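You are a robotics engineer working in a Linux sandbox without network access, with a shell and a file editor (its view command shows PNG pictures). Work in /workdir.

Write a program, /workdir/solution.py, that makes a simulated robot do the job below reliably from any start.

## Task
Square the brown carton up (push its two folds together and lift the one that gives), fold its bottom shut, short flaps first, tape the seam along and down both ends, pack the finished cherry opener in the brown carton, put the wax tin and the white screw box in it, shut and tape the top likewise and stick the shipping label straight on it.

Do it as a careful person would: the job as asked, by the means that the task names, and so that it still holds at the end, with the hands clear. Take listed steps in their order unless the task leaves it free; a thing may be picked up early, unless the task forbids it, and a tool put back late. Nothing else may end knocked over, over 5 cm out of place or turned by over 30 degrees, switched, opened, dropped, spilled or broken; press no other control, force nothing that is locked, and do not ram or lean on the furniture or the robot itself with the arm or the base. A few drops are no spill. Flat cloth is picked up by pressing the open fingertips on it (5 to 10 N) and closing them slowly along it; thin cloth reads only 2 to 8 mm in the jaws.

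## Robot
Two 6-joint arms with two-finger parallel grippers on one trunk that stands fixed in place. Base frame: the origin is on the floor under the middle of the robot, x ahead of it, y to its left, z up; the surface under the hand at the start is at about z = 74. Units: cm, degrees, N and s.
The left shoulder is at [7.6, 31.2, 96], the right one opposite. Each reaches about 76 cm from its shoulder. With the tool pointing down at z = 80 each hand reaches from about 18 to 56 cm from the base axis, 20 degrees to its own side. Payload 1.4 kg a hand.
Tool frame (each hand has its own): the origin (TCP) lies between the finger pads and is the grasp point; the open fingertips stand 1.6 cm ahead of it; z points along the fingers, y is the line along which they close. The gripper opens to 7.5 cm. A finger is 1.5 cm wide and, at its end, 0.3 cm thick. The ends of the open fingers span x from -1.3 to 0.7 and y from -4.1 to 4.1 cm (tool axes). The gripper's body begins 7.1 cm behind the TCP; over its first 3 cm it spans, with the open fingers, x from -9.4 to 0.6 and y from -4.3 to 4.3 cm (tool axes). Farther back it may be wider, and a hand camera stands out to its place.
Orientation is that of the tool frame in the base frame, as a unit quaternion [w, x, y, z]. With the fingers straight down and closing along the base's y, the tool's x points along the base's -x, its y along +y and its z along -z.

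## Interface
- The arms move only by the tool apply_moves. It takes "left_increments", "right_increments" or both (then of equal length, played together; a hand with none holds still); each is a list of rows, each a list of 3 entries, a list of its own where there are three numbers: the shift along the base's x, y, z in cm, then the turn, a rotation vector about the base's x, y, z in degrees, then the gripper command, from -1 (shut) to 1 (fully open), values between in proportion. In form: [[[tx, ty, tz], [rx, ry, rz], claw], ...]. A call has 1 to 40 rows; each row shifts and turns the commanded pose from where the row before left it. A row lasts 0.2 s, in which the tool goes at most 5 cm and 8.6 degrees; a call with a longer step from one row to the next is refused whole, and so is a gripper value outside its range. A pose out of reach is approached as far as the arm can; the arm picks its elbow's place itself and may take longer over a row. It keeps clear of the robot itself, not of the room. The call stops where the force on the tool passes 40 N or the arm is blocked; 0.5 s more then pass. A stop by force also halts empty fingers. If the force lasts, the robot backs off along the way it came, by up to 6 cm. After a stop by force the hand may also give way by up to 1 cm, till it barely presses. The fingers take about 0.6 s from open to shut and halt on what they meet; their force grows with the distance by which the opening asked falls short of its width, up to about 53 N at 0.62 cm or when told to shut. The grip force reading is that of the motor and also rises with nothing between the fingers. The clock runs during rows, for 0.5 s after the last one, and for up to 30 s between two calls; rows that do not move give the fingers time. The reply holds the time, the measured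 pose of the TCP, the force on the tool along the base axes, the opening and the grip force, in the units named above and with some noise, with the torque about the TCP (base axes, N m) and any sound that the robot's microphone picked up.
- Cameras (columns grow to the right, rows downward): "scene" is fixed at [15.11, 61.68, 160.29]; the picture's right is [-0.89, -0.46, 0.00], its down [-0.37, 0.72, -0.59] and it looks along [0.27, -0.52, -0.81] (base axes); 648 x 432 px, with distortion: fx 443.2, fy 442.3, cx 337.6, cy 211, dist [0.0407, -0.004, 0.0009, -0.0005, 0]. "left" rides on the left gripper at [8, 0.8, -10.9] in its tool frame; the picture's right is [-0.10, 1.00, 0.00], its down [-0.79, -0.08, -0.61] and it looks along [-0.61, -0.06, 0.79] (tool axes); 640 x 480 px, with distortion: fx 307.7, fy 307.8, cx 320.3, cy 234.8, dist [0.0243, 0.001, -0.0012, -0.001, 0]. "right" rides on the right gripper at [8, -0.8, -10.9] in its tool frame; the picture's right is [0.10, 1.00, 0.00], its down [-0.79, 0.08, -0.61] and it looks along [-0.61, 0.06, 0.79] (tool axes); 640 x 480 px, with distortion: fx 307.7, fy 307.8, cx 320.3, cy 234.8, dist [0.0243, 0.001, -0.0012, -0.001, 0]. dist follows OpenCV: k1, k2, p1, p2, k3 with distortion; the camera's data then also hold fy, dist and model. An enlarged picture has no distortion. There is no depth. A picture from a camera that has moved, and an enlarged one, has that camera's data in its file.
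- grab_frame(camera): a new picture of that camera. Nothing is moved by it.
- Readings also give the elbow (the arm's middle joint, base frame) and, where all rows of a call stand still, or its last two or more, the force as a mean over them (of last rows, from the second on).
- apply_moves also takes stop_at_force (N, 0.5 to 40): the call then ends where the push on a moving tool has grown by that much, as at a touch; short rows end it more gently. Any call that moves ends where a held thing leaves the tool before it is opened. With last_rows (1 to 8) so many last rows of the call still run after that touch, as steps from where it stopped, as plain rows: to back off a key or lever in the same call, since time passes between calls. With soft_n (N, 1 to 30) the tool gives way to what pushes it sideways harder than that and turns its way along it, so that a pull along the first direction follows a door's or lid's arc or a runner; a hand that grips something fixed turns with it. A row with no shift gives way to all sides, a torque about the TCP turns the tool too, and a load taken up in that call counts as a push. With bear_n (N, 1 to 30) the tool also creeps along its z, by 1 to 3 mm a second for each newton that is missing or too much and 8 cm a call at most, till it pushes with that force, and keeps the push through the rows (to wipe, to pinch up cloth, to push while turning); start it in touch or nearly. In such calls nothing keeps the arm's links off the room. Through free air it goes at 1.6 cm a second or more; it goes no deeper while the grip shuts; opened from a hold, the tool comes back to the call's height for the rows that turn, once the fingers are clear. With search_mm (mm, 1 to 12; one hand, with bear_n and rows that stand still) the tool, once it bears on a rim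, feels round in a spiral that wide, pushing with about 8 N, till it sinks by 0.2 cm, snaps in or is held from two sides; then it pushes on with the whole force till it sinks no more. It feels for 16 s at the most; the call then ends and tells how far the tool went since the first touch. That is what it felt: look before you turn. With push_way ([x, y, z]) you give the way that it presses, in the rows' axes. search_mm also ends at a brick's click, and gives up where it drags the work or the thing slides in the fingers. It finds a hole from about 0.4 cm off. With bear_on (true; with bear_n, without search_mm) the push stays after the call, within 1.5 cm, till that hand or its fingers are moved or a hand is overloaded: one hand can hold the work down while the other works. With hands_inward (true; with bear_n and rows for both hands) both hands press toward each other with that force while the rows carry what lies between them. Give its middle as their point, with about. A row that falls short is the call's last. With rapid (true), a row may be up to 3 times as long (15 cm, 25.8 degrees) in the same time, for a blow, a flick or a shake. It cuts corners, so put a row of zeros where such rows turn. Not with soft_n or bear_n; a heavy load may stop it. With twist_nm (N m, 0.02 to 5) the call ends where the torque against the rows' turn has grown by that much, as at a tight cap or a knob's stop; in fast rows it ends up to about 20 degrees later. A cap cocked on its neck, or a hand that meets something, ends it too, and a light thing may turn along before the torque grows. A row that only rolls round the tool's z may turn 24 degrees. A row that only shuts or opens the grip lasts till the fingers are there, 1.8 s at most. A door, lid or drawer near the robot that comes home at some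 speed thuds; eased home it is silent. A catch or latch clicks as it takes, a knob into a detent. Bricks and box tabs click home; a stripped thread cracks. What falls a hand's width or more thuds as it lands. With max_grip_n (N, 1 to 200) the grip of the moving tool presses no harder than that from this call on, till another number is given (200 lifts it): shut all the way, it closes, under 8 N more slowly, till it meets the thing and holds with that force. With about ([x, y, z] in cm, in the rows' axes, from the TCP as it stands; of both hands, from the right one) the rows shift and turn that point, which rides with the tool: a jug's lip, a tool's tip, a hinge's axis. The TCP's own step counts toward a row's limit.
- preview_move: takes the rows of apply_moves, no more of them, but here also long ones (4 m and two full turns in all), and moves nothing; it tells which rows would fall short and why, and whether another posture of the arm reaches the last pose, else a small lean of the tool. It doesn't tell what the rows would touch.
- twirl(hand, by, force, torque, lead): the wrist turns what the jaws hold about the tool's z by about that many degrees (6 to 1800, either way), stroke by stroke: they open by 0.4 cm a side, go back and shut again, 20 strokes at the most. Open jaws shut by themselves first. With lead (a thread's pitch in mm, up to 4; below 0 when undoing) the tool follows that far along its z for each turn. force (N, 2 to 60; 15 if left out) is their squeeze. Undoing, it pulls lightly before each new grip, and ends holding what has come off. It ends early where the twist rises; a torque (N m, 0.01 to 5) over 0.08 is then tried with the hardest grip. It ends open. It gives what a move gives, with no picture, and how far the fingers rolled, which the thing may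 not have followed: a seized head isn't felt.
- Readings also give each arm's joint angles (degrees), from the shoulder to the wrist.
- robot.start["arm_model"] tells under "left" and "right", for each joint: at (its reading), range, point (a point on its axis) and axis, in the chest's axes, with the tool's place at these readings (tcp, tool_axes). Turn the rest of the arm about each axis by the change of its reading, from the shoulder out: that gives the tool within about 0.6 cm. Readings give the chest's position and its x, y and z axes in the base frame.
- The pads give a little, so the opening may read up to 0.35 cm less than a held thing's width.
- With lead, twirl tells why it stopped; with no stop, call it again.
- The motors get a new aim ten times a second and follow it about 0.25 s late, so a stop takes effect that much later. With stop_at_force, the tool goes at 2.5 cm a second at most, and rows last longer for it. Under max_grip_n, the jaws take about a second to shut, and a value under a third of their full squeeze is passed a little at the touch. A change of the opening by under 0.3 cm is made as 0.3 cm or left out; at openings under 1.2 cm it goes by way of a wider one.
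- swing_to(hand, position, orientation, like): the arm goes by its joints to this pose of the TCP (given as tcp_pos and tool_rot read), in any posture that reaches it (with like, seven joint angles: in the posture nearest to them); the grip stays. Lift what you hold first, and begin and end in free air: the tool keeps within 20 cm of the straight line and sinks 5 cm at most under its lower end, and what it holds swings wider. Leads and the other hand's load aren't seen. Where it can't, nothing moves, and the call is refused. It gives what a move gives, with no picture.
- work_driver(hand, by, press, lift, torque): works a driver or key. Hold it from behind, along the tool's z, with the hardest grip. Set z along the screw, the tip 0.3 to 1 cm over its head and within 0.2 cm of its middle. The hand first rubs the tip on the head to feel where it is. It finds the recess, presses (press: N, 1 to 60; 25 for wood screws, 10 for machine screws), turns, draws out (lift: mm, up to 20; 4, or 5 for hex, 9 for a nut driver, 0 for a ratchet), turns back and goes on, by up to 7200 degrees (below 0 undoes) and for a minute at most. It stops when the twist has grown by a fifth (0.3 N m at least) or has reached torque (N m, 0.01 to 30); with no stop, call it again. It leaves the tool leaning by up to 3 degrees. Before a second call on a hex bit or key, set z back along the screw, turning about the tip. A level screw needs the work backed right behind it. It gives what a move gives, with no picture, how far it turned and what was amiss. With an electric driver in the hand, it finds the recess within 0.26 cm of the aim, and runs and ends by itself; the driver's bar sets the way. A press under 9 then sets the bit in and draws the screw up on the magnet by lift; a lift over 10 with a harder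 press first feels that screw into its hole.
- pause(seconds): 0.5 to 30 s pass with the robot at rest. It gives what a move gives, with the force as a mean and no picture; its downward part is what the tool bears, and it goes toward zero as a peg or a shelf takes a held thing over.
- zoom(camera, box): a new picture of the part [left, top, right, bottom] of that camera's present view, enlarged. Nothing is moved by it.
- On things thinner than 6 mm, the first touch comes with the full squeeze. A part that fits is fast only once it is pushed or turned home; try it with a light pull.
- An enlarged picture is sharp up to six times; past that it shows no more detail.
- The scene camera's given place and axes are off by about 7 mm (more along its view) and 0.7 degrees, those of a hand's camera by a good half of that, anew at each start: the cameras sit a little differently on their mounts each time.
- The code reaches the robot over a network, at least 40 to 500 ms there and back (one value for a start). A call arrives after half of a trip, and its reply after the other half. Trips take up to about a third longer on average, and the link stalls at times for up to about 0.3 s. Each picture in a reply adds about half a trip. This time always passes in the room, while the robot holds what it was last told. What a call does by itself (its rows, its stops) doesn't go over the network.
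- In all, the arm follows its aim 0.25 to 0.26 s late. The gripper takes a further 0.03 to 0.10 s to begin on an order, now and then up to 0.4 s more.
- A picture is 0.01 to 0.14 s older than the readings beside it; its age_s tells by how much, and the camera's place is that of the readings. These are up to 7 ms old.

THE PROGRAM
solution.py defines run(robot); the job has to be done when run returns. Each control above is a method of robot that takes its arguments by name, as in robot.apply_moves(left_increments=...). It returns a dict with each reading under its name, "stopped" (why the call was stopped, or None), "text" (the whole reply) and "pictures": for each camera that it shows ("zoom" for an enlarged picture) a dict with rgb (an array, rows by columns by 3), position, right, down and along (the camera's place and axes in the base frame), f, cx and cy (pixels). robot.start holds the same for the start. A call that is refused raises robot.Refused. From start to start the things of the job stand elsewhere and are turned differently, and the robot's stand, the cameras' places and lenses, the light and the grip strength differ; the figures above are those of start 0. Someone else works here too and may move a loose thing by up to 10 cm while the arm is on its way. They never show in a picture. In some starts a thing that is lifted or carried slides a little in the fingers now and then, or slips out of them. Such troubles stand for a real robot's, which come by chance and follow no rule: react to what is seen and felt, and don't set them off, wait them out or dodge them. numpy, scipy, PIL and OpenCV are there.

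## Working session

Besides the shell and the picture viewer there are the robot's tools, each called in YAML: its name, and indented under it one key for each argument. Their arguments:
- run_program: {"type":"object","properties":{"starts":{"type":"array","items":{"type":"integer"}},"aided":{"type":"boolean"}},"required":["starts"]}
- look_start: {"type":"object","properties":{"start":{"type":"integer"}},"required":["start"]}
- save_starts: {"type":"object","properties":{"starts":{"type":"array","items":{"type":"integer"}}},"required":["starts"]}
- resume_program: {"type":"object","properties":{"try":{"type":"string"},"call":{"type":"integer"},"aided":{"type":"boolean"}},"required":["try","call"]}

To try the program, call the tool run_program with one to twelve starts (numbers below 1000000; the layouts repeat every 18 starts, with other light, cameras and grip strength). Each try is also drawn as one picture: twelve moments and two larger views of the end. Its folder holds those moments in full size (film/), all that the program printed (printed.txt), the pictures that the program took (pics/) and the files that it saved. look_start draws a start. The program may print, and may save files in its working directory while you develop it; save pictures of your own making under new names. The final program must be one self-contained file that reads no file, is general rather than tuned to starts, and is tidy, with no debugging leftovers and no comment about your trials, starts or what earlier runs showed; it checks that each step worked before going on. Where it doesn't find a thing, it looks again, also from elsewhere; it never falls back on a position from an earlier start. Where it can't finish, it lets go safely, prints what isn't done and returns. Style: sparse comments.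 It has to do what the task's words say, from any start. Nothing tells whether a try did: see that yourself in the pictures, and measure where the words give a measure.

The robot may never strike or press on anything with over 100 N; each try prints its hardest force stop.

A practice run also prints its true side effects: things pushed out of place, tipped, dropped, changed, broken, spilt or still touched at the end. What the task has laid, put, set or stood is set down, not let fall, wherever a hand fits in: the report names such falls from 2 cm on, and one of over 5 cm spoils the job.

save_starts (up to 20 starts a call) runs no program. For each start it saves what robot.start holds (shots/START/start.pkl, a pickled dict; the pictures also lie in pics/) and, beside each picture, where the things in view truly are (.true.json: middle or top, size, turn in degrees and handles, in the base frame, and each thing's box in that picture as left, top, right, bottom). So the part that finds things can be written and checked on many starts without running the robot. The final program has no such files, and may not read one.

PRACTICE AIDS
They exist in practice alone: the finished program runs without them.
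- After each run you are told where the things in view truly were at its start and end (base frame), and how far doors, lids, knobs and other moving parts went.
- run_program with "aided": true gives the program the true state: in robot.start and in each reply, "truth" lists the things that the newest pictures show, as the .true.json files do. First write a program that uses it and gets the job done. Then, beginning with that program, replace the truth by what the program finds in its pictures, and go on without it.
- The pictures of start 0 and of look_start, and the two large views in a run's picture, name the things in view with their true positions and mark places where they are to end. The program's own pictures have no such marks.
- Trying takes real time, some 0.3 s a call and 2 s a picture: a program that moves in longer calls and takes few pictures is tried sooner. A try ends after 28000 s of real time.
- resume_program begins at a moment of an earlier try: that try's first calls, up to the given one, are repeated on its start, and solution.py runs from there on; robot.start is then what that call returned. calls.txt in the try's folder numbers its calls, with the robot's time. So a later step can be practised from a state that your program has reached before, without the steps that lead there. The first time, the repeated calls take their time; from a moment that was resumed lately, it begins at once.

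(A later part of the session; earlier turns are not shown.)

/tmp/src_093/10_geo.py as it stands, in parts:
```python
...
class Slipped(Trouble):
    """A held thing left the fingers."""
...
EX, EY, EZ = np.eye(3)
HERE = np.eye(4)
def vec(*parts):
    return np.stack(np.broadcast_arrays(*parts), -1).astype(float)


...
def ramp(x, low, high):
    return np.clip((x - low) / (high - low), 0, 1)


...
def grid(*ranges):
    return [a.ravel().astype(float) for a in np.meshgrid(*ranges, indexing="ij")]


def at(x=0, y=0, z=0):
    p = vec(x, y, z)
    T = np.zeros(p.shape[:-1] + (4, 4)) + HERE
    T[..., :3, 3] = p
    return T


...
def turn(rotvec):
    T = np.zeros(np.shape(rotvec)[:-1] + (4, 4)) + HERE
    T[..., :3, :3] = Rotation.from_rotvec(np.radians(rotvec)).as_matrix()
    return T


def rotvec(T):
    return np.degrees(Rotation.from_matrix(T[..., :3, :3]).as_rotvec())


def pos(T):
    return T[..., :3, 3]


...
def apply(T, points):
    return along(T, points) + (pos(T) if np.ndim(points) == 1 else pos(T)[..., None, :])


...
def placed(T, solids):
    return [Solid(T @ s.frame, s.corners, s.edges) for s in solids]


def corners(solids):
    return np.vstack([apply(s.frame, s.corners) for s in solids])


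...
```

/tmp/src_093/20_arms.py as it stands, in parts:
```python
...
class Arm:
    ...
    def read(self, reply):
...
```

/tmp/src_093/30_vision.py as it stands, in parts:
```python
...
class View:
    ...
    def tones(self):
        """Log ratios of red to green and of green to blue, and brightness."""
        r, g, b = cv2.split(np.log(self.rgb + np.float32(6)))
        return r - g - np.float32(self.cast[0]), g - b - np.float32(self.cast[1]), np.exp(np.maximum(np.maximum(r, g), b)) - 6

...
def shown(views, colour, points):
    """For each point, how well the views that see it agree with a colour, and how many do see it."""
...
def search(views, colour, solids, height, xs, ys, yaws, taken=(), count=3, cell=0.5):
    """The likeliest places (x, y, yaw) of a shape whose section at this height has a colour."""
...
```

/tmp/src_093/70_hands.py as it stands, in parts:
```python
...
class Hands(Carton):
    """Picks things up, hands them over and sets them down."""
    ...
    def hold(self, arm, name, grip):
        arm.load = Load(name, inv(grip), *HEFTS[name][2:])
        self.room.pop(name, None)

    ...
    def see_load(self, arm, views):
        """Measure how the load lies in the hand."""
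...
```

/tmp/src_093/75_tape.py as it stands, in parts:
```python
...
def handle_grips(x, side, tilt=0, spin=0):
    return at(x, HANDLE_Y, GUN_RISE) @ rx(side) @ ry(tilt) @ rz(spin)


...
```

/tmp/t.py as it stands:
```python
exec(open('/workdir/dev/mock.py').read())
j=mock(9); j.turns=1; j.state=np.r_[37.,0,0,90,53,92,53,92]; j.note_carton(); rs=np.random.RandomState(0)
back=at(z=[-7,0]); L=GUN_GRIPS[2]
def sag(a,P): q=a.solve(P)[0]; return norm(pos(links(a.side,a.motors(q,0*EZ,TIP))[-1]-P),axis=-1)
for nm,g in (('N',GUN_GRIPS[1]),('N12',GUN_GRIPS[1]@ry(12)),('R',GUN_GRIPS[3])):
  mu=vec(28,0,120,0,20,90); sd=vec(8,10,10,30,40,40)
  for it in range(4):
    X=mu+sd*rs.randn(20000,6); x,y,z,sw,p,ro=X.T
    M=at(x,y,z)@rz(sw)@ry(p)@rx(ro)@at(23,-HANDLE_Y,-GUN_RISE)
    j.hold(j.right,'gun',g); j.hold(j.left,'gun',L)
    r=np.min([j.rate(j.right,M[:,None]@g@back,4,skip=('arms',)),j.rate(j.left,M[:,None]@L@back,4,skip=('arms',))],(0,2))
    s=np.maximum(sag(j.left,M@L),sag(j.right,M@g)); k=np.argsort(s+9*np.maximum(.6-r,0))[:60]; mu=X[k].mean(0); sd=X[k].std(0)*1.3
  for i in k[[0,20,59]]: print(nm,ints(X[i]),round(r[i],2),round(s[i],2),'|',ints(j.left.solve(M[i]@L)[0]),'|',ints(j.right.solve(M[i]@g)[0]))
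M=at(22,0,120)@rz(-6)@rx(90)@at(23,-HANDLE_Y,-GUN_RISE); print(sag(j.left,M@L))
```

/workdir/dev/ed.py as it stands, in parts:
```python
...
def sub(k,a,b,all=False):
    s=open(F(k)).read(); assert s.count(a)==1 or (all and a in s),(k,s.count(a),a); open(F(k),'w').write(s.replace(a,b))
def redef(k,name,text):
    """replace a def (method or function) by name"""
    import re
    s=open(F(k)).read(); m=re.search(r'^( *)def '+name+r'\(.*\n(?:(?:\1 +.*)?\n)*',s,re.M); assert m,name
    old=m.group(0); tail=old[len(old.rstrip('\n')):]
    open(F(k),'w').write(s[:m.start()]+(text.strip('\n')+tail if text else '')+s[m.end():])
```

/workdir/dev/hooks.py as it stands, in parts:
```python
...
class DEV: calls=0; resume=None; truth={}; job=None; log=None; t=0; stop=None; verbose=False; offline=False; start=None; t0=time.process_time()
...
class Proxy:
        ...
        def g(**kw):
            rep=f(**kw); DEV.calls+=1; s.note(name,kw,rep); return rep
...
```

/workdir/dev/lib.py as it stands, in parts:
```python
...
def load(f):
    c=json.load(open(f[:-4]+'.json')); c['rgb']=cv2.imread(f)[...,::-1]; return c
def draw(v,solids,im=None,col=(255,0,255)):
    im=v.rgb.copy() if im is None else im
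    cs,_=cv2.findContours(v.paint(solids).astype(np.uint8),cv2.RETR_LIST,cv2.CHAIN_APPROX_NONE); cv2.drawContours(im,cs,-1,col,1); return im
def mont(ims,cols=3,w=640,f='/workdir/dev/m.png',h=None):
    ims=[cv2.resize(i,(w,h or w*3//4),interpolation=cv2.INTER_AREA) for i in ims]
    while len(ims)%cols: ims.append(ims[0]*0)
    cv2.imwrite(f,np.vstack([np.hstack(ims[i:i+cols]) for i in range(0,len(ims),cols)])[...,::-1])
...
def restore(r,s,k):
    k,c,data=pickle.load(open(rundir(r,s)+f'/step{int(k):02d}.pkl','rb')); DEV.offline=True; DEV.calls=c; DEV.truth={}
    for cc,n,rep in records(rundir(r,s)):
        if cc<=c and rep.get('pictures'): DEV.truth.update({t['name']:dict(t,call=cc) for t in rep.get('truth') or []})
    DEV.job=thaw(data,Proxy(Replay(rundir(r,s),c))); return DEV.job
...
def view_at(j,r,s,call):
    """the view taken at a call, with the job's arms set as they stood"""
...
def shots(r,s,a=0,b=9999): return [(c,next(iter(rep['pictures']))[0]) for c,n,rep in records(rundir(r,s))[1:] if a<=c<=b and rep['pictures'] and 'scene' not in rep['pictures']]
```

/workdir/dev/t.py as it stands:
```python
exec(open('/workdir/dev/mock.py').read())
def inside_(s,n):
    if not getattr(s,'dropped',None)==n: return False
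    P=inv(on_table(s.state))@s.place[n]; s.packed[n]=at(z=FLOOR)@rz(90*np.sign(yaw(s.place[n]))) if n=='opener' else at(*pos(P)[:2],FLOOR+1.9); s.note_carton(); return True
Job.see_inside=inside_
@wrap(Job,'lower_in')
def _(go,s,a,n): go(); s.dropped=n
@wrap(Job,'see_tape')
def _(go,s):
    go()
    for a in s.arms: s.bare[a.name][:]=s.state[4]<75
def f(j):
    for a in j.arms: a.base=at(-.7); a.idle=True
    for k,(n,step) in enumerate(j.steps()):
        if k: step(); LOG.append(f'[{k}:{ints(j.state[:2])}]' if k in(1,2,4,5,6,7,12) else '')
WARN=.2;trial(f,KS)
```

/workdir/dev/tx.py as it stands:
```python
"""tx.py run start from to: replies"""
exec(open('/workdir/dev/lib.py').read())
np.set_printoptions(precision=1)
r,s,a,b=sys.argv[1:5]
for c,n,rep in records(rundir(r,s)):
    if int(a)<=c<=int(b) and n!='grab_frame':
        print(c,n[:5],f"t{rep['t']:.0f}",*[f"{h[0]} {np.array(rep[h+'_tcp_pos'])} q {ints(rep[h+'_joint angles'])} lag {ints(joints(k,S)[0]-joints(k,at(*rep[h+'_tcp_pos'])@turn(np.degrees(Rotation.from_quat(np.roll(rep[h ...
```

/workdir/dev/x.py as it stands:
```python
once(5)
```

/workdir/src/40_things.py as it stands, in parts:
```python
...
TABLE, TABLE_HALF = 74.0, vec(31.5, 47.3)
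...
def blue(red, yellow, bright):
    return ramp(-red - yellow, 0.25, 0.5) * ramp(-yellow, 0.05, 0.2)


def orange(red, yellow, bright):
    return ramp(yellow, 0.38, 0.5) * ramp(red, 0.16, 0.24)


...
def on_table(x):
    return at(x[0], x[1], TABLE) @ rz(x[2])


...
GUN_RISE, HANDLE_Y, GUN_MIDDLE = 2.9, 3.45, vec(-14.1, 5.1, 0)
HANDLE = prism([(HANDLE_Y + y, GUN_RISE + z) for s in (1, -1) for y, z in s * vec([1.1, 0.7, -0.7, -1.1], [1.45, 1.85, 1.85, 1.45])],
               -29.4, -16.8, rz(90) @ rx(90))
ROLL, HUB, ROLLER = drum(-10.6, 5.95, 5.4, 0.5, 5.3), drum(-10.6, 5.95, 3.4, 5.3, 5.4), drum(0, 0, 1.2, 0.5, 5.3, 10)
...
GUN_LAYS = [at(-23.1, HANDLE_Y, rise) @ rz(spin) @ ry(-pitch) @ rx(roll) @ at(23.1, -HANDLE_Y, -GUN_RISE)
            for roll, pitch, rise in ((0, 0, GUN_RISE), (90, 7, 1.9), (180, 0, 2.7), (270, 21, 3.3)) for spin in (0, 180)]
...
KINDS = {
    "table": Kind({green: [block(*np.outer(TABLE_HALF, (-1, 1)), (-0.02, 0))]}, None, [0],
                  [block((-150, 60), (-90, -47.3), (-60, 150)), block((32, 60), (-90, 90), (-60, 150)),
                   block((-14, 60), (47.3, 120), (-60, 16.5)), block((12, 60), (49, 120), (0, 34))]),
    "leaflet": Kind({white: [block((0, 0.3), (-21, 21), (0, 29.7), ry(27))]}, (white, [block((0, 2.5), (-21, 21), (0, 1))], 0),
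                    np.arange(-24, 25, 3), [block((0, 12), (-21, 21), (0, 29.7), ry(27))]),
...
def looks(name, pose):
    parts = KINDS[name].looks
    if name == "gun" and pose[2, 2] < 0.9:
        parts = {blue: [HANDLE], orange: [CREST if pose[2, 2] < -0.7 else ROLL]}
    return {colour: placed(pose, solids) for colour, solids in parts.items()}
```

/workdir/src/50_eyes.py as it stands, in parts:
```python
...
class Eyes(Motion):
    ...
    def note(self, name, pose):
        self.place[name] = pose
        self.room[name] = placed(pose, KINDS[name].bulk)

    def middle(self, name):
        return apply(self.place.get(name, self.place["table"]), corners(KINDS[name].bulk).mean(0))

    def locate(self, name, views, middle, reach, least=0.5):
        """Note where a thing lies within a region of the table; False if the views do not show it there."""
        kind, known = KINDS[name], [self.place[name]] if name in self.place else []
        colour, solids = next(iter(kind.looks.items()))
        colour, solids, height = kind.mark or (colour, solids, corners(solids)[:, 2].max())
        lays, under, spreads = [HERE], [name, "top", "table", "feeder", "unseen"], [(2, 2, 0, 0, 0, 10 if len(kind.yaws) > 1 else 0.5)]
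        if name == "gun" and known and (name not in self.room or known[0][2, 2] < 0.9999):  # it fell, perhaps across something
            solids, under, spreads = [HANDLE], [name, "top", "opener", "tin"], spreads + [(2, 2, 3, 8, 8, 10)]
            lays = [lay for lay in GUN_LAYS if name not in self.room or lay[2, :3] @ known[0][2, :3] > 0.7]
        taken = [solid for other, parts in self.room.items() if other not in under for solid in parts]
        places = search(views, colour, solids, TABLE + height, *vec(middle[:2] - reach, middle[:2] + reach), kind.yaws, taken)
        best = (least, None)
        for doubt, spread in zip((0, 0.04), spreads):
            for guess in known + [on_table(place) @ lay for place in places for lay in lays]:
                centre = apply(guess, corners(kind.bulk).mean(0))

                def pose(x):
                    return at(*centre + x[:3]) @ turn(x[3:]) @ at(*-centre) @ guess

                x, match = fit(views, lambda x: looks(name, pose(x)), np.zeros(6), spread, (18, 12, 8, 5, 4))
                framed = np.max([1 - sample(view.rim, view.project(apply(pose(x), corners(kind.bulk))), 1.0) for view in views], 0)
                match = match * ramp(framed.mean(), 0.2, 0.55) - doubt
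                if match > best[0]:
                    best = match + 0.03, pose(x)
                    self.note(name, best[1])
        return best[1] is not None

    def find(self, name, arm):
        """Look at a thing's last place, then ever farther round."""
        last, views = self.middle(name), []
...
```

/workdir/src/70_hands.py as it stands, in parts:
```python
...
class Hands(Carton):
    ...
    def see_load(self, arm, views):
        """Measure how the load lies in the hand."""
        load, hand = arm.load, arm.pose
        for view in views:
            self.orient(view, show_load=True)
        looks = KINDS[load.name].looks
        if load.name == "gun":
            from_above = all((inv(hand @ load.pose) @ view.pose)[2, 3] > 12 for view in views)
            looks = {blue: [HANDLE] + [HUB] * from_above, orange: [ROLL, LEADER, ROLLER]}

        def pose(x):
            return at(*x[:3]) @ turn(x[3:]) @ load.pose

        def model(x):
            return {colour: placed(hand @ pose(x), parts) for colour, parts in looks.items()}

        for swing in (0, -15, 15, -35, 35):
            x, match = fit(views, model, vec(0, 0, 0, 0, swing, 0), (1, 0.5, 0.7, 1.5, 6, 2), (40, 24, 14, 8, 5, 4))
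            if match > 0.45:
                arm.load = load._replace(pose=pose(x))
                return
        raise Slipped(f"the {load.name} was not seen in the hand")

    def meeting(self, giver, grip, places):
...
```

View /workdir/runs/094_start50/film.png

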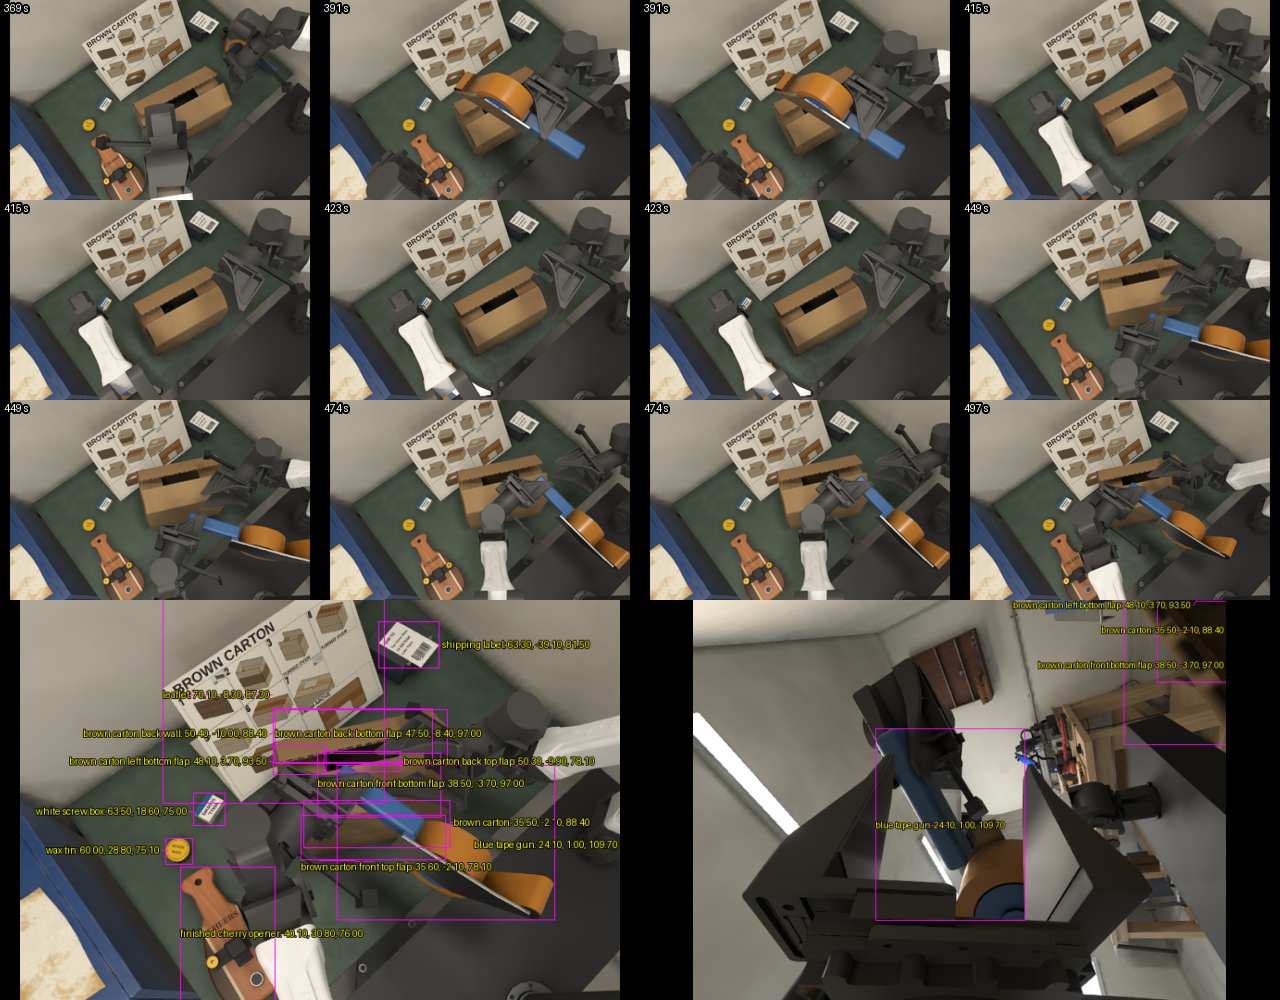

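```bash
cd /workdir && cat > /tmp/a.py <<'E'
exec(open('/workdir/dev/lib.py').read())
j=restore(90,50,5)
S=shots(94,50,195,235); print(S)
V=[]
for c,e in S:
    v=view_at(j,94,50,c); V.append(v); g=DEV.truth['blue tape gun']; H=inv(j.left.pose)@j.G
    print(c,g['call'],g['centre'],g['handles'],g['yaw'],g['tilt'],'in hand',apply(H,vec(*g['centre'])),apply(H,vec(*g['handles'][0])),pos(j.left.pose),j.left.pose[:3,2])
mont([v.rgb for v in V],4,450)
E
dev/py /tmp/a.py; dev/py dev/tx.py 94 50 199 206 l
```

```text
[(196, 'l'), (198, 'l'), (200, 'l'), (206, 'r'), (212, 'r'), (218, 'r'), (224, 'r'), (230, 'r')]
196 196 [31.2, 29.6, 79.4] [[40.6, 30.1, 80.6]] -166.0 171 in hand [12.2 -8.6  8.8] [ 5.2 -2.6  6.7] [45.9 28.8 86.1] [-0.1  0.3 -1. ]
198 198 [31.2, 29.6, 79.4] [[40.6, 30.1, 80.6]] -166.0 171 in hand [  6.3 -10.8  16.5] [ 0.5 -3.4 15.7] [41.8 29.8 96.4] [ 0.   0.2 -1. ]
200 200 [31.2, 29.6, 79.4] [[40.6, 30.1, 80.6]] -166.0 171 in hand [10.1  1.6  5.3] [ 0.7 -0.1  5. ] [39.6 31.3 85.6] [ 0.1  0.  -1. ]
206 206 [15.2, -1.3, 112.5] [[23.4, 3.4, 113.4]] -150.0 92 in hand [12.4  1.9 -0.2] [ 3.1  0.1 -0.5] [ 26.    4.9 113.2] [ 0.5 -0.9 -0. ]
212 212 [14.5, -3.6, 113.0] [[23.8, -2.0, 113.8]] -171.0 87 in hand [12.3  1.9 -0.1] [ 3.   0.1 -0.2] [ 26.8  -1.3 113.6] [ 0.2 -1.   0.1]
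218 218 [17.5, -8.5, 108.6] [[26.7, -7.7, 111.0]] -176.0 83 in hand [12.   2.  -0.1] [ 2.7  0.1 -0.2] [ 29.6  -7.1 111.3] [ 0.1 -1.   0.1]
224 224 [17.3, -5.8, 119.9] [[26.1, -2.7, 121.7]] -162.0 85 in hand [12.6  1.9 -0.1] [ 3.3  0.1 -0.3] [ 29.3  -1.4 121.8] [ 0.3 -0.9  0.1]
230 230 [22.4, 0.9, 111.7] [[31.6, 3.3, 111.7]] -163.0 104 in hand [12.4  1.9 -0.1] [ 3.1 -0.  -0.3] [ 34.4   4.6 111. ] [ 0.3 -0.9 -0.2]
199 apply t433 l [40.5 29.9 86.2] q -1 22 0 105 44 92 13 lag 0 0 0 0 0 0 F 4 -1 0 o5.8 g0 |  
201 apply t435 l [43.1 30.4 80.5] q 0 27 0 112 25 96 14 lag 0 0 0 0 0 0 F 0 -1 2 o5.8 g0 |  
202 apply t436 l [43.1 30.5 80.5] q 0 27 0 112 25 96 14 lag 0 0 0 0 0 0 F 1 0 2 o2.18 g56 |  
203 apply t439 l [45.5 30.6 85. ] q 0 23 0 108 28 96 14 lag 0 -1 -1 3 0 0 F 0 0 -4 o2.18 g57 |  
204 apply t444 l [ 24.8   4.1 115.1] q 33 -41 0 149 -18 63 95 lag 0 -1 -1 -3 -1 -5 F 1 0 -3 o2.18 g56 |  
205 apply t449 l [ 24.8   4.1 115. ] q 33 -41 0 149 -18 63 95 lag 0 -1 -1 -3 -1 -4 F 0 -1 -3 o2.18 g57 |  
```

View /workdir/dev/m.png

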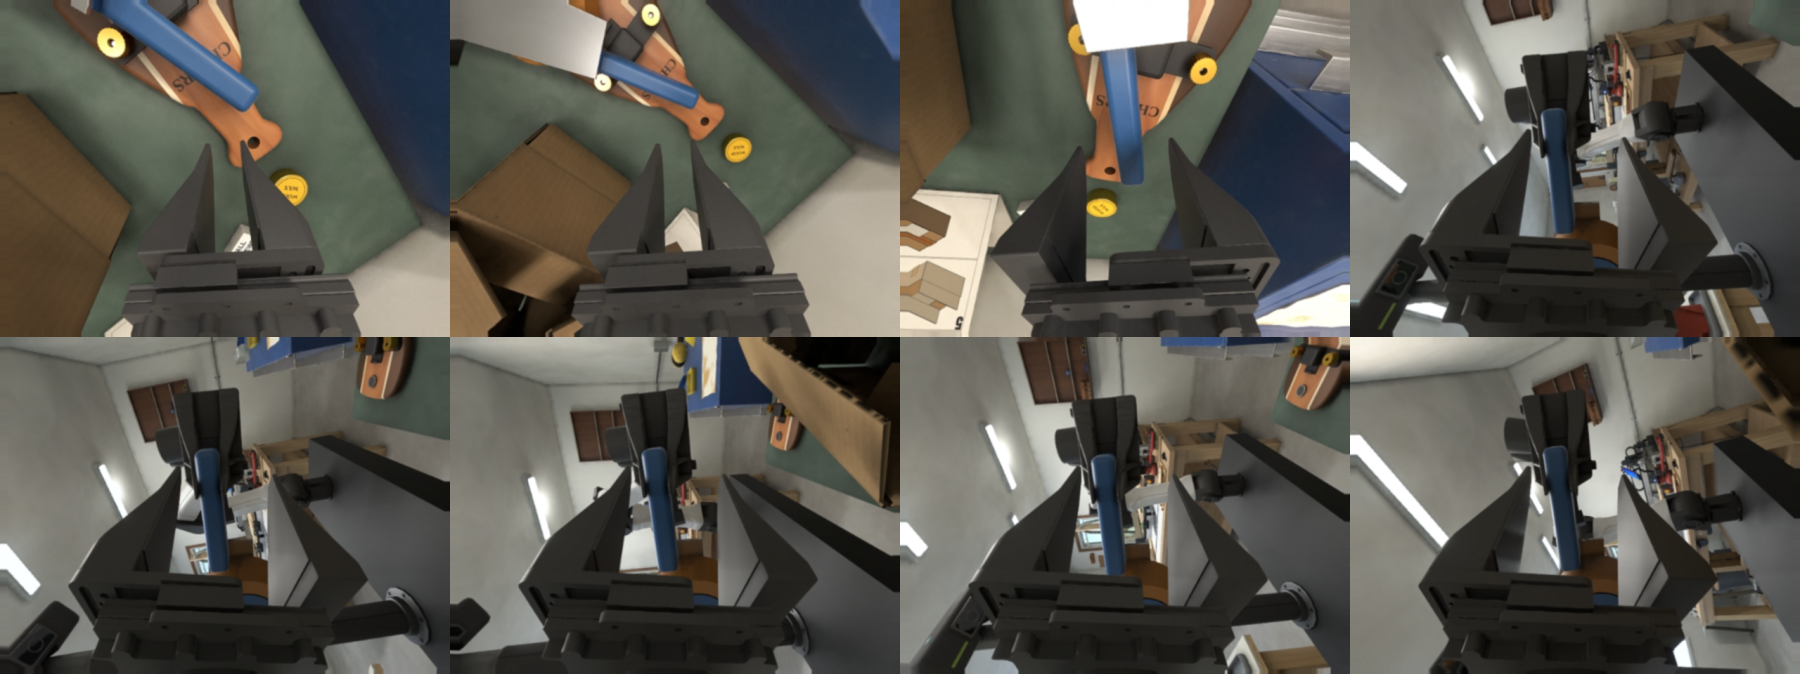

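```bash
cd /workdir && cat > /tmp/a.py <<'E'
exec(open('/workdir/dev/lib.py').read())
j=restore(90,50,5); ims=[]
old=fit; M=[]
def fit(*a,**k):
    r=old(*a,**k); M.append((float(round(r[1],2)),r[0].round(1))); return r
for c in (206,212,230):
  for grip in (handle_grips(-26.5,0),handle_grips(-24,0,20),handle_grips(-22.5,0,-20)):
    j.hold(j.left,'gun',grip); v=view_at(j,94,50,c); M.clear()
    try: Hands.see_load(j,j.left,[v])
    except Trouble as e: print('fail')
    print(c,*M)
    P=j.left.pose@j.left.load.pose
    im=(v.rgb*(1-.5*v.hidden[...,None])+100*np.dstack([orange(*v.tones()),v.hidden*.3,blue(*v.tones())])).clip(0,255).astype(np.uint8)
    ims.append(draw(v,placed(P,[ROLL]),draw(v,placed(P,[HANDLE]),im),(0,255,0))[100:400,150:500])
mont(ims,3,500)
E
dev/py /tmp/a.py | sed 's/array//g; s/  */ /g' | cut -c1-260
```

```text
206 (0.52, ([-0.2, 0.1, -0.3, -0.5, 0.8, -0.5]))
206 (0.3, ([ 0.2, 0.1, -0.3, -0.5, 1.5, -0.4])) (0.26, ([ -0.5, -0. , -0.1, -0.2, -15.8, 0.5])) (0.56, ([ 2.1, 0.1, -0.5, -0.5, 18.1, -0.3]))
fail
206 (0.23, ([ 0.1, -0.1, -0.1, -0.3, -0.3, -0.1])) (0.25, ([ 0.6, 0.1, -0.1, -0.3, -15.2, -0.2])) (0.19, ([-0.3, -0.2, -0.1, -0.3, 18.8, -0.7])) (0.27, ([ 1.6, 0.1, 0.1, -0.4, -38.1, -0.5])) (0.16, ([ 0.8, -0.2, 0.3, -0.2, 23.7, -0.8]))
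212 (0.63, ([-0.4, 0. , -0.2, -0.6, 0.9, 0. ]))
212 (0.37, ([ 0.1, 0.1, -0.3, -0.6, 2.1, 0.3])) (0.2, ([ -0.2, 0.1, -0.2, -0.3, -13.8, 0.1])) (0.65, ([ 1.9, 0.1, -0.2, -0.6, 14.7, -0.2]))
fail
212 (0.28, ([ 0.4, -0. , 0. , -0.3, -1.2, -0. ])) (0.41, ([ 0.6, 0.1, -0. , -0.4, -15.3, -0. ])) (0.18, ([ 0.3, -0.1, 0.1, -0.3, 13.3, -0.6])) (0.32, ([ 0.4, 0.1, -0.2, -0.4, -33.9, 0.1])) (0.12, ([ 1.4, -0.1, 0.1, -0.5, 35.8, -1.4]))
230 (0.54, ([-0.1, 0.1, -0.5, -0.6, 4.9, -0.3]))
230 (0.23, ([-0.3, 0. , -0.2, -0.3, 2. , -0.1])) (0.21, ([ -0.3, -0. , -0.1, -0.1, -15.4, 0.5])) (0.38, ([ 0.1, 0.2, -0.3, -0.4, 17.1, -0.5])) (0.4, ([ 1.2, -0.1, -0.1, -0.7, -39.4, 2.1])) (0.64, ([ 2.4, 0. , -0.2, -0.4, 34.7, -0.9]))
fail
230 (0.26, ([ 0.2, -0. , -0.1, -0.4, -0.3, -0.4])) (0.31, ([ 0.5, 0.1, -0.2, -0.4, -14.9, -0.3])) (0.17, ([-0.3, -0.2, -0.1, -0.3, 19.6, -0.3])) (0.16, ([ 0.5, 0.2, -0.1, -0.3, -35.3, 0.1])) (0.19, ([ 0.9, -0.2, 0.3, -0.2, 24.7, -0.6]))
```

View /workdir/dev/m.png

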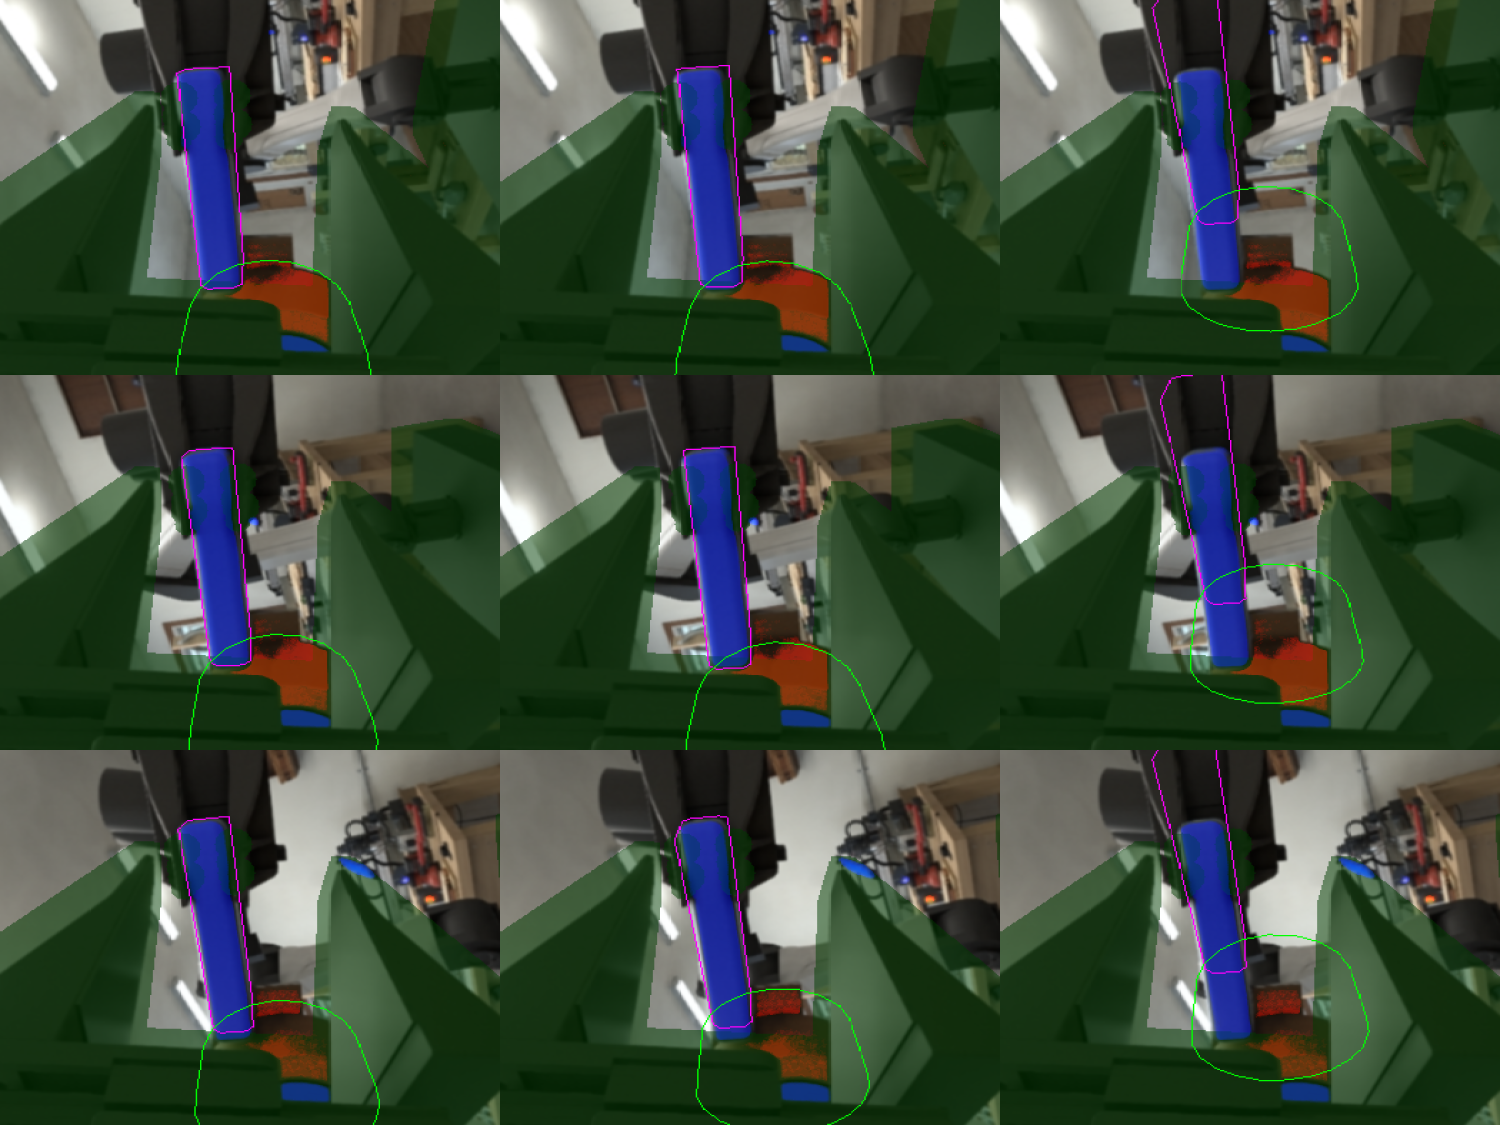

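```bash
cd /workdir && grep -n "def see_load" -A 26 src/70_hands.py | head -5; grep -h " load " runs/08[3-9]*/printed.txt runs/090*/printed.txt | sed 's/roller.*//' | awk '{print $3, $NF}' | sort | awk '{a[$1]=a[$1]" "$2} END{for(k in a) print k, a[k]}' | sed 's/m0\.//g' | cut -c1-700; cat dev/t2.py; cat dev/both; sed -n 1,60p dev/mock.py 2>/dev/null | cut -c1-220
```

```text
95:    def see_load(self, arm, views):
96-        """Measure how the load lies in the hand."""
97-        load, hand = arm.load, arm.pose
98-        for view in views:
99-            self.orient(view, show_load=True)
l  47 47 50 51 52 52 52 54 54 55 55 56 56 56 56 57 57 57 57 57 57 57 59 60 60 60 60 60 61 61 61 61 61 63 63 63 63 64 65 65 66 67 67 67 68 68 68 69 69 70 70 72 72 72 72 72 73 73 73 74 74 74 75 75 75 75 75 75 76 76 76 76 76 77 77 77 77 77 77 78 78 78 78 78 78 78 78 78 79 79 79 80 80 80 81 82 82 82 83 83 83 84 84 84 84 85 85 85 85 85 86 86 86 87 87 87 87 88 88 89 90
r  46 52 53 55 56 57 58 60 61 61 62 62 62 62 63 64 64 64 65 65 65 67 67 67 68 68 68 69 69 71 71 72 72 72 73 74 75 77 80 83 83 85 85 86 87 92 92 93 94 94 94 95 95 95 96 96 98 99 99 99 99 m1.00 m1.00 m1.00 m1.00 m1.00 m1.00 m1.00 m1.00 m1.00 m1.00 m1.00 m1.00 m1.00 m1.00 m1.00 m1.00 m1.00 m1.00 m1.00 m1.00 m1.00 m1.00 m1.00 m1.00 m1.00 m1.00 m1.00 m1.00 m1.00 m1.00 m1.00 m1.01 m1.01 m1.01 m1.01 m1.01 m1.01 m1.01 m1.01 m1.01 m1.01 m1.02 m1.02 m1.02 m1.03 m1.03 m1.03 m1.03 m1.03 m1.03 m1.04 m1.05
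exec(open('/workdir/dev/mock.py').read())
def desc(a):
    g=inv(a.load.pose); return f'{a.name[0]}({g[0,3]:.0f} z{ints(g[:3,2]*9)} x{g[0,0]:.0f})'
@wrap(Job,'meeting')
def _(go,s,*a): r=go(); s.mm=max(getattr(s,'mm',-9),r[0]); return r
@wrap(Job,'hand_over')
def _(go,s,g,*a): s.mm=-9; go(); LOG.append(f'>{s.mm:.2f} {desc(s.other(g))}')
@wrap(Job,'pick')
def _(go,s,a,*r): go(); LOG.append('pick '+desc(a))
def choose(s,arm,ways,cost=0,old=Motion.choose,**how):
    k=old(s,arm,ways,cost,**how)
    if s.best(arm,ways,cost,**how)[0]<-.2: raise Trouble('no room')
    return k
Motion.choose=choose
N=[0]
def f(j):
    N[0]+=1; R=np.random.RandomState(N[0]+100*KS[0])
    for a in j.arms: a.base=at(-.7); a.idle=True
    j.turns=R.choice([1,-1]); j.sealed=j.turns<0; j.state[3:]=90,53,95,53,95; j.note_carton(slice(3),j.best_spot(WORK_SPOT,j.turns))
    if j.sealed:
        for n in('opener','tin','box'): del j.room[n]
    j.gun_home=j.place['gun']; j.gun_in_use=True; del j.room['gun']
    while True:
        k=R.choice([0,0,2,4,4,6]); p=vec(R.uniform(25,50),R.uniform(-40,35),R.uniform(0,360)); P=on_table(p)@at(*-GUN_MIDDLE)@GUN_LAYS[k]; E=edge_points(placed(P,KINDS['gun'].bulk))
        if j.gap(E,())>.5 and j.footing(E).min()>-LYING-2: break
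    j.note('gun',P); LOG.append(f'lay{k//2} {ints(p)}:')
    j.bring_gun(FOR_LEFT); j.bring_gun(ON_TABLE); LOG.append(j.gun_astray())
WARN=0;trial(f,KS)
#!/bin/bash
cd /workdir; dev/py $1 0 1 2 3 4 5 6 7 8 > /tmp/o1 2>&1 & dev/py $1 9 10 11 12 13 14 15 16 17 > /tmp/o2 2>&1; wait; cat /tmp/o1 /tmp/o2
exec(open('/workdir/dev/lib.py').read())
DEV.offline=True; say=lambda *a: None
class Mock:
    def __init__(s):
        s.P={n:links(k,vec(5+5*k,-25,95,55,0,0))[-1] for n,k in(('left',1),('right',-1))}; s.w={'left':7.5,'right':7.5}; s.rows=s.thick=0; s.job=None; s.start=s.rep(); s.worst=(9,)
    def rep(s):
        r=dict(stopped=None,text='',pictures={})
        for n,P in s.P.items():
            q=Rotation.from_matrix(P[:3,:3]).as_quat(); r[n+'_tool_rot']=[q[3],*q[:3]]; r[n+'_tcp_pos']=pos(P); r[n+'_opening']=s.w[n]
            r['pictures'][n]=dict(f=307,cx=4,cy=3,rgb=np.zeros((6,8,3),np.uint8),position=apply(P,vec(8,0,-10.9)),right=along(P,EY),along=along(P,vec(-.61,0,.79)))
        return r
    def apply_moves(s,**k):
        for a in s.job.arms:
            s.P[a.name]=a.goal; s.w[a.name]=max(a.width,HEFTS[a.load.name].widths[0] if a.load else s.thick)
        s.rows+=max(len(v) for n,v in k.items() if 'incr' in n)+3; return dict(s.rep(),sent=[a.goal for a in s.job.arms],heard='rip')
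    def pause(s,**k): return s.rep()
def world(k):
    T=layout(k); W={}
    def F(n): return on_table((*T[n]['centre'][:2],T[n]['yaw']))
    g=F('blue tape gun')
    W['table']=g@rz(-10)@at(11.1,36.85); W['gun']=g@at(14.1,-5.1)
    W['leaflet']=F('leaflet')@rz(90)@at(-9.65) if 'leaflet' in T else g@rz(-10)@at(23,36)
    W['opener']=F('finished cherry opener')@rz(180); W['tin']=F('wax tin'); W['label']=F('shipping label')@rz(90); W['box']=F('white screw box')
    c=T['brown carton']; return W,vec(*apply(on_table((*c['centre'][:2],c['yaw']+90)),-8.2*EY)[:2],c['yaw']+90)
LOG=[]
def mock(k):
    r=Mock(); j=r.job=DEV.job=Job(r); W,c=world(k)
    for n,P in W.items(): j.note(n,P)
    j.room['top']=[TABLE_TOP]; j.room['feeder']=placed(W['label'],[FEEDER]); j.state=np.r_[c,FLAT,0,0,0,0]; j.note_carton(); j.home=W['gun']
    return j
Job.snap=lambda s,a: None
Job.fit_carton=lambda s,v,state,turns,*a,**k: (state.copy(),1)
Job.locate=lambda s,*a,**k: True
Job.see_load=lambda s,*a: None
Job.see_label=lambda s: True
Mock.Refused=KeyError
def _grasp(s,arm,name,old=Job.grasp):
    s.robot.thick=HEFTS[name].widths[0]; old(s,arm,name); s.robot.thick=0
Job.grasp=_grasp
def shown(v,c,p): return np.zeros(p.shape[:-1])+(np.arange(len(p))<2)[:,None],np.ones(p.shape[:-1])
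@wrap(Job,'hand_over')
def _(go,s,g,*a):
    go(); t=s.other(g); r=s.rate(t,t.goal[None],skip=('arms',))[0]
    if r<WARN or os.environ.get('HO'): LOG.append(f'ho{r:.1f} {ints(t.q)}')
@wrap(Job,'carry')
def _(go,s,spot,turns):
    r,ways=s.plan_carry(s.state[:3],spot,turns)
    if r<WARN: LOG.append(f'carry{r:.1f}'+''.join(why(s,a,P,push=F,skip=('carton','arms'),width=OPEN) for a,P,F in ways))
    go()
def choose(s,arm,ways,cost=0,**how):
    r,k=s.best(arm,ways,cost,**how); name=sys._getframe(1).f_code.co_name
    if r<WARN: LOG.append(f'{name}:{arm.name[0]}{r:.1f}'+why(s,arm,ways[k],**how))
    return k
def why(s,arm,P,skip=(),room=2.5,push=0*EZ,point=TIP,**how):
    P=P.reshape(-1,4,4); q,m=arm.solve(P,push,point); c={n:s.clearance(arm,q,skip=[x for x in list(s.room)+['arms'] if x!=n],**how)/room for n in ['self']+list(s.room)+['arms'] if n not in skip}; c['joint']=m/12
    n=min(c,key=lambda n:c[n].min()); i=c[n].argmin(); return f'({n}@{i}'+(f' q{np.minimum(q[i]-JOINT_LOW,JOINT_HIGH-q[i]).argmin()+1}' if n=='joint' else '')+')'
Motion.choose=choose; WARN=.5
_move=Motion.move
def move(s,*ways,**o):
    name=sys._getframe(1).f_code.co_name
```

```bash
cd /workdir && grep -n "def locate" -A 24 /tmp/src_090/50_eyes.py | grep -n least; cat > /tmp/e.py <<'E'
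exec(open('/workdir/dev/ed.py').read())
redef(50,'locate','''
    def locate(self, name, views, middle, reach, least=0.5):
        """Note where a thing lies within a region of the table; False if the views do not show it there."""
        kind, known, lost = KINDS[name], self.place.get(name), name in self.place and name not in self.room
        colour, solids = next(iter(kind.looks.items()))
        colour, solids, height = kind.mark or (colour, solids, corners(solids)[:, 2].max())
        lays, under, spreads = [HERE], [name, "top", "table", "feeder", "unseen"], [(2, 2, 0, 0, 0, 10 if len(kind.yaws) > 1 else 0.5)]
        if name == "gun" and known is not None and (lost or known[2, 2] < 0.9999):  # it fell, perhaps across something
            solids, lays, under, spreads = [HANDLE], GUN_LAYS, [name, "top", "opener", "tin"], spreads + [(2, 2, 3, 8, 8, 10)]
        taken = [solid for other, parts in self.room.items() if other not in under for solid in parts]
        places = search(views, colour, solids, TABLE + height, *vec(middle[:2] - reach, middle[:2] + reach), kind.yaws, taken)
        guesses, best = [on_table(place) @ lay for place in places for lay in lays], (least, None)
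        if name in self.room:
            guesses = [known] + [guess for guess in guesses if name != "gun" or norm(rotvec(guess @ inv(known))) < 70]
        for doubt, spread in zip((0, 0.04), spreads):
            for guess in guesses:
                centre = apply(guess, corners(kind.bulk).mean(0))

                def pose(x):
                    return at(*centre + x[:3]) @ turn(x[3:]) @ at(*-centre) @ guess

                x, match = fit(views, lambda x: looks(name, pose(x)), np.zeros(6), spread, (18, 12, 8, 5, 4))
                if lost:
                    match *= ramp(np.mean(shown(views, colour, apply(pose(x), corners(kind.bulk)))[1] > 0), 0.2, 0.55)
                if match - doubt > best[0]:
                    best = match - doubt + 0.03, pose(x)
                    self.note(name, best[1])
        return best[1] is not None
''')
sub(70,'''        for swing in (0, -15, 15, -35, 35):
            x, match = fit(views, model, vec(0, 0, 0, 0, swing, 0), (1, 0.5, 0.7, 1.5, 6, 2), (40, 24, 14, 8, 5, 4))
            if match > 0.45:
                arm.load = load._replace(pose=pose(x))
                return
        raise Slipped(f"the {load.name} was not seen in the hand")
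''','''        best = 0.33
        for slide, swing in zip(*grid((0, -3, 3), (0, -15, 15, -35, 35))):
            if best < 0.45:
                x, match = fit(views, model, vec(slide, 0, 0, 0, swing, 0), (1, 0.5, 0.7, 1.5, 6, 2), (40, 24, 14, 8, 5, 4))
                match -= 0.1 * bool(slide or swing)
                if match > best:
                    best, arm.load = match, load._replace(pose=pose(x))
        if arm.load is load:
            raise Slipped(f"the {load.name} was not seen in the hand")
''')
E
python3 /tmp/e.py; cat > /tmp/a.py <<'E'
exec(open('/workdir/dev/lib.py').read())
j=restore(90,50,5); home=j.place['gun']; say=lambda *a:0
for r,e in ((93,222),(94,201)):
  S=shots(r,50,193,e)
  V=[view_at(j,r,50,c) for c,e in S if e=='l']
  for a in range(len(V)-1):
    j.room.pop('gun',None); j.place['gun']=home; t=time.time()
    r=j.locate('gun',V[a:a+2],vec(35,28,74),30); P=j.place['gun']
    print(r,round(time.time()-t),apply(inv(j.G)@P,GUN_MIDDLE+2.9*EZ),apply(inv(j.G)@P,vec(-23.4,3.45,2.9)),P[:3,0],P[:3,2])
j.room.pop('gun',None);j.locate('gun',V[:2],vec(35,28,74),30);r=j.locate('gun',V[2:],vec(35,28,74),18);P=j.place['gun']
print(r,apply(inv(j.G)@P,GUN_MIDDLE+2.9*EZ),apply(inv(j.G)@P,vec(-23.4,3.45,2.9)),P[:3,0],P[:3,2])
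E
dev/py /tmp/a.py
```

```text
1:108:    def locate(self, name, views, middle, reach, least=0.5):
13:120-        if match > least:
15:122-        return match > least
True 4 [31.9 28.6 79.3] [41.3 28.  78.7] [-1.  -0.1  0.1] [-0.1 -0.1 -1. ]
True 3 [31.5 28.7 79. ] [41.  28.3 79.6] [-1.  -0.2 -0. ] [ 0.1 -0.1 -1. ]
False 3 [ 40.9 -42.5  76.9] [ 32.1 -46.   76.9] [1.  0.2 0. ] [0. 0. 1.]
True 3 [31.4 28.8 78.4] [40.8 28.3 78.3] [-1.  -0.2  0. ] [-0. -0. -1.]
True 3 [31.5 28.9 78.5] [40.9 28.3 78.3] [-1.  -0.2  0. ] [-0. -0. -1.]
True 3 [32.  28.8 79.5] [41.4 28.4 79.1] [-1.  -0.2  0. ] [-0. -0. -1.]
True 3 [33.4 28.9 78.3] [42.8 28.6 78.8] [-1.  -0.2 -0.1] [ 0.1 -0.  -1. ]
True 2 [31.6 29.6 78.5] [41.  30.2 79.5] [-1.  -0.3 -0.1] [ 0.1  0.  -1. ]
True 2 [31.6 29.7 78.9] [41.  30.4 79.9] [-1.  -0.3 -0.1] [ 0.1  0.  -1. ]
True [32.1 29.8 78.5] [41.4 30.4 79.5] [-1.  -0.3 -0.1] [ 0.1  0.  -1. ]
```

```bash
cd /workdir && python3 dev/build.py x.py x3.py from=90:50:5; (dev/py dev/t.py $(seq 0 17) > /tmp/mock_all 2>&1 &)
```

```text
resume 090_start50 call 168
2202 lines
```

resume_program:
  try: "090_start50"
  call: 168
  aided: true

```text
start 50: the program ran to its end; ended at 553 s after 88 calls; force stops 3, the hardest at 49 N; side effects: tape gun is still touched; picture: runs/095_start50/film.png
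truly, at the start (base frame, cm): brown carton middle [35.8, 0.5, 74.2], turned -96.0 degrees; finished cherry opener middle [40.0, 30.8, 76.0], turned 174.0 degrees; brown carton inside top [30.3, 1.1, 82.6], turned -96.0 degrees; wax tin middle [60.0, 28.8, 75.1], turned -141.0 degrees; white screw box middle [63.5, 18.6, 75.0], turned 111.0 degrees; shipping label middle [63.3, -39.1, 81.5], turned -77.0 degrees; brown carton back wall middle [34.0, -15.9, 75.1], turned to 178.0 degrees (shut 90.0, open 0.0); brown carton back bottom flap middle [23.8, -14.8, 75.1], turned to 0.0 degrees (shut 90.0, open 0.0); brown carton back top flap middle [44.1, -17.0, 75.1], turned to 0.0 degrees (shut 90.0, open 0.0); brown carton left wall middle [36.5, 7.2, 74.9], turned to 2.0 degrees (shut 90.0, open 0.0); brown carton left bottom flap middle [26.7, 8.3, 74.9], turned to 0.0 degrees (shut 90.0, open 0.0); brown carton front bottom flap middle [25.6, 1.6, 74.2], turned to 0.0 degrees (shut 90.0, open 0.0); brown carton front top flap middle [46.0, -0.6, 74.2], turned to 0.0 degrees (shut 90.0, open 0.0); brown carton left top flap middle [46.3, 6.1, 74.9], turned to 0.0 degrees (shut 90.0, open 0.0); blue tape gun middle [40.4, -42.6, 76.9], turned 10.0 degrees; leaflet middle [70.1, -8.3, 87.3], turned -90.0 degrees
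truly, at the end (base frame, cm): brown carton middle [32.7, 0.1, 88.4], turned -97.0 degrees; finished cherry opener middle [40.0, 30.8, 76.0], turned 174.0 degrees; wax tin middle [60.0, 28.8, 75.1], turned -141.0 degrees; white screw box middle [63.5, 18.6, 75.0], turned 111.0 degrees; shipping label middle [63.3, -39.1, 81.5], turned -77.0 degrees; brown carton left bottom flap middle [42.2, 9.8, 93.5], turned to 98.2 degrees (shut 90.0, open 0.0); brown carton left wall middle [42.9, 13.9, 88.4], turned to 87.6 degrees (shut 90.0, open 0.0); label feeder middle [65.9, -38.5, 77.7], turned -77.0 degrees; brown carton back bottom flap middle [46.1, -2.2, 97.0], turned to 53.2 degrees (shut 90.0, open 0.0); brown carton right wall middle [39.3, -16.3, 88.4], turned to 87.6 degrees (shut 90.0, open 0.0); brown carton right bottom flap middle [39.9, -12.2, 93.5], turned to 98.1 degrees (shut 90.0, open 0.0); brown carton left top flap middle [42.9, 13.9, 78.5], turned to 0.0 degrees (shut 90.0, open 0.0); brown carton back wall middle [49.4, -2.5, 88.4], turned to 92.4 degrees (shut 90.0, open 0.0); brown carton front bottom flap middle [36.3, -0.3, 96.7], turned to 57.6 degrees (shut 90.0, open 0.0); brown carton right top flap middle [39.3, -16.3, 78.5], turned to -0.0 degrees (shut 90.0, open 0.0); leaflet middle [70.1, -8.3, 87.3], turned -90.0 degrees
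truly, parts that move: brown carton back wall turns from 90 (shut) to 0 (open) degrees: 178 at the start, 90.8 to 178 on the way, 92.4 at the end; brown carton back bottom flap turns from 90 (shut) to 0 (open) degrees: 0 at the start, 0 to 53.4 on the way, 53.2 at the end; brown carton back top flap turns from 90 (shut) to 0 (open) degrees: 0 at the start, 0 to 2 on the way, 2 at the end; brown carton left wall turns from 90 (shut) to 0 (open) degrees: 2 at the start, 2 to 89.2 on the way, 87.6 at the end; brown carton left bottom flap turns from 90 (shut) to 0 (open) degrees: 0 at the start, 0 to 98.3 on the way, 98.2 at the end; brown carton front bottom flap turns from 90 (shut) to 0 (open) degrees: 0 at the start, 0 to 57.6 on the way, 57.6 at the end; brown carton front top flap turns from 90 (shut) to 0 (open) degrees: 0 at the start, -1.6 to 0.9 on the way, -1.4 at the end; brown carton left top flap turns from 90 (shut) to 0 (open) degrees: 0 at the start, 0 to 0 on the way, 0 at the end
```

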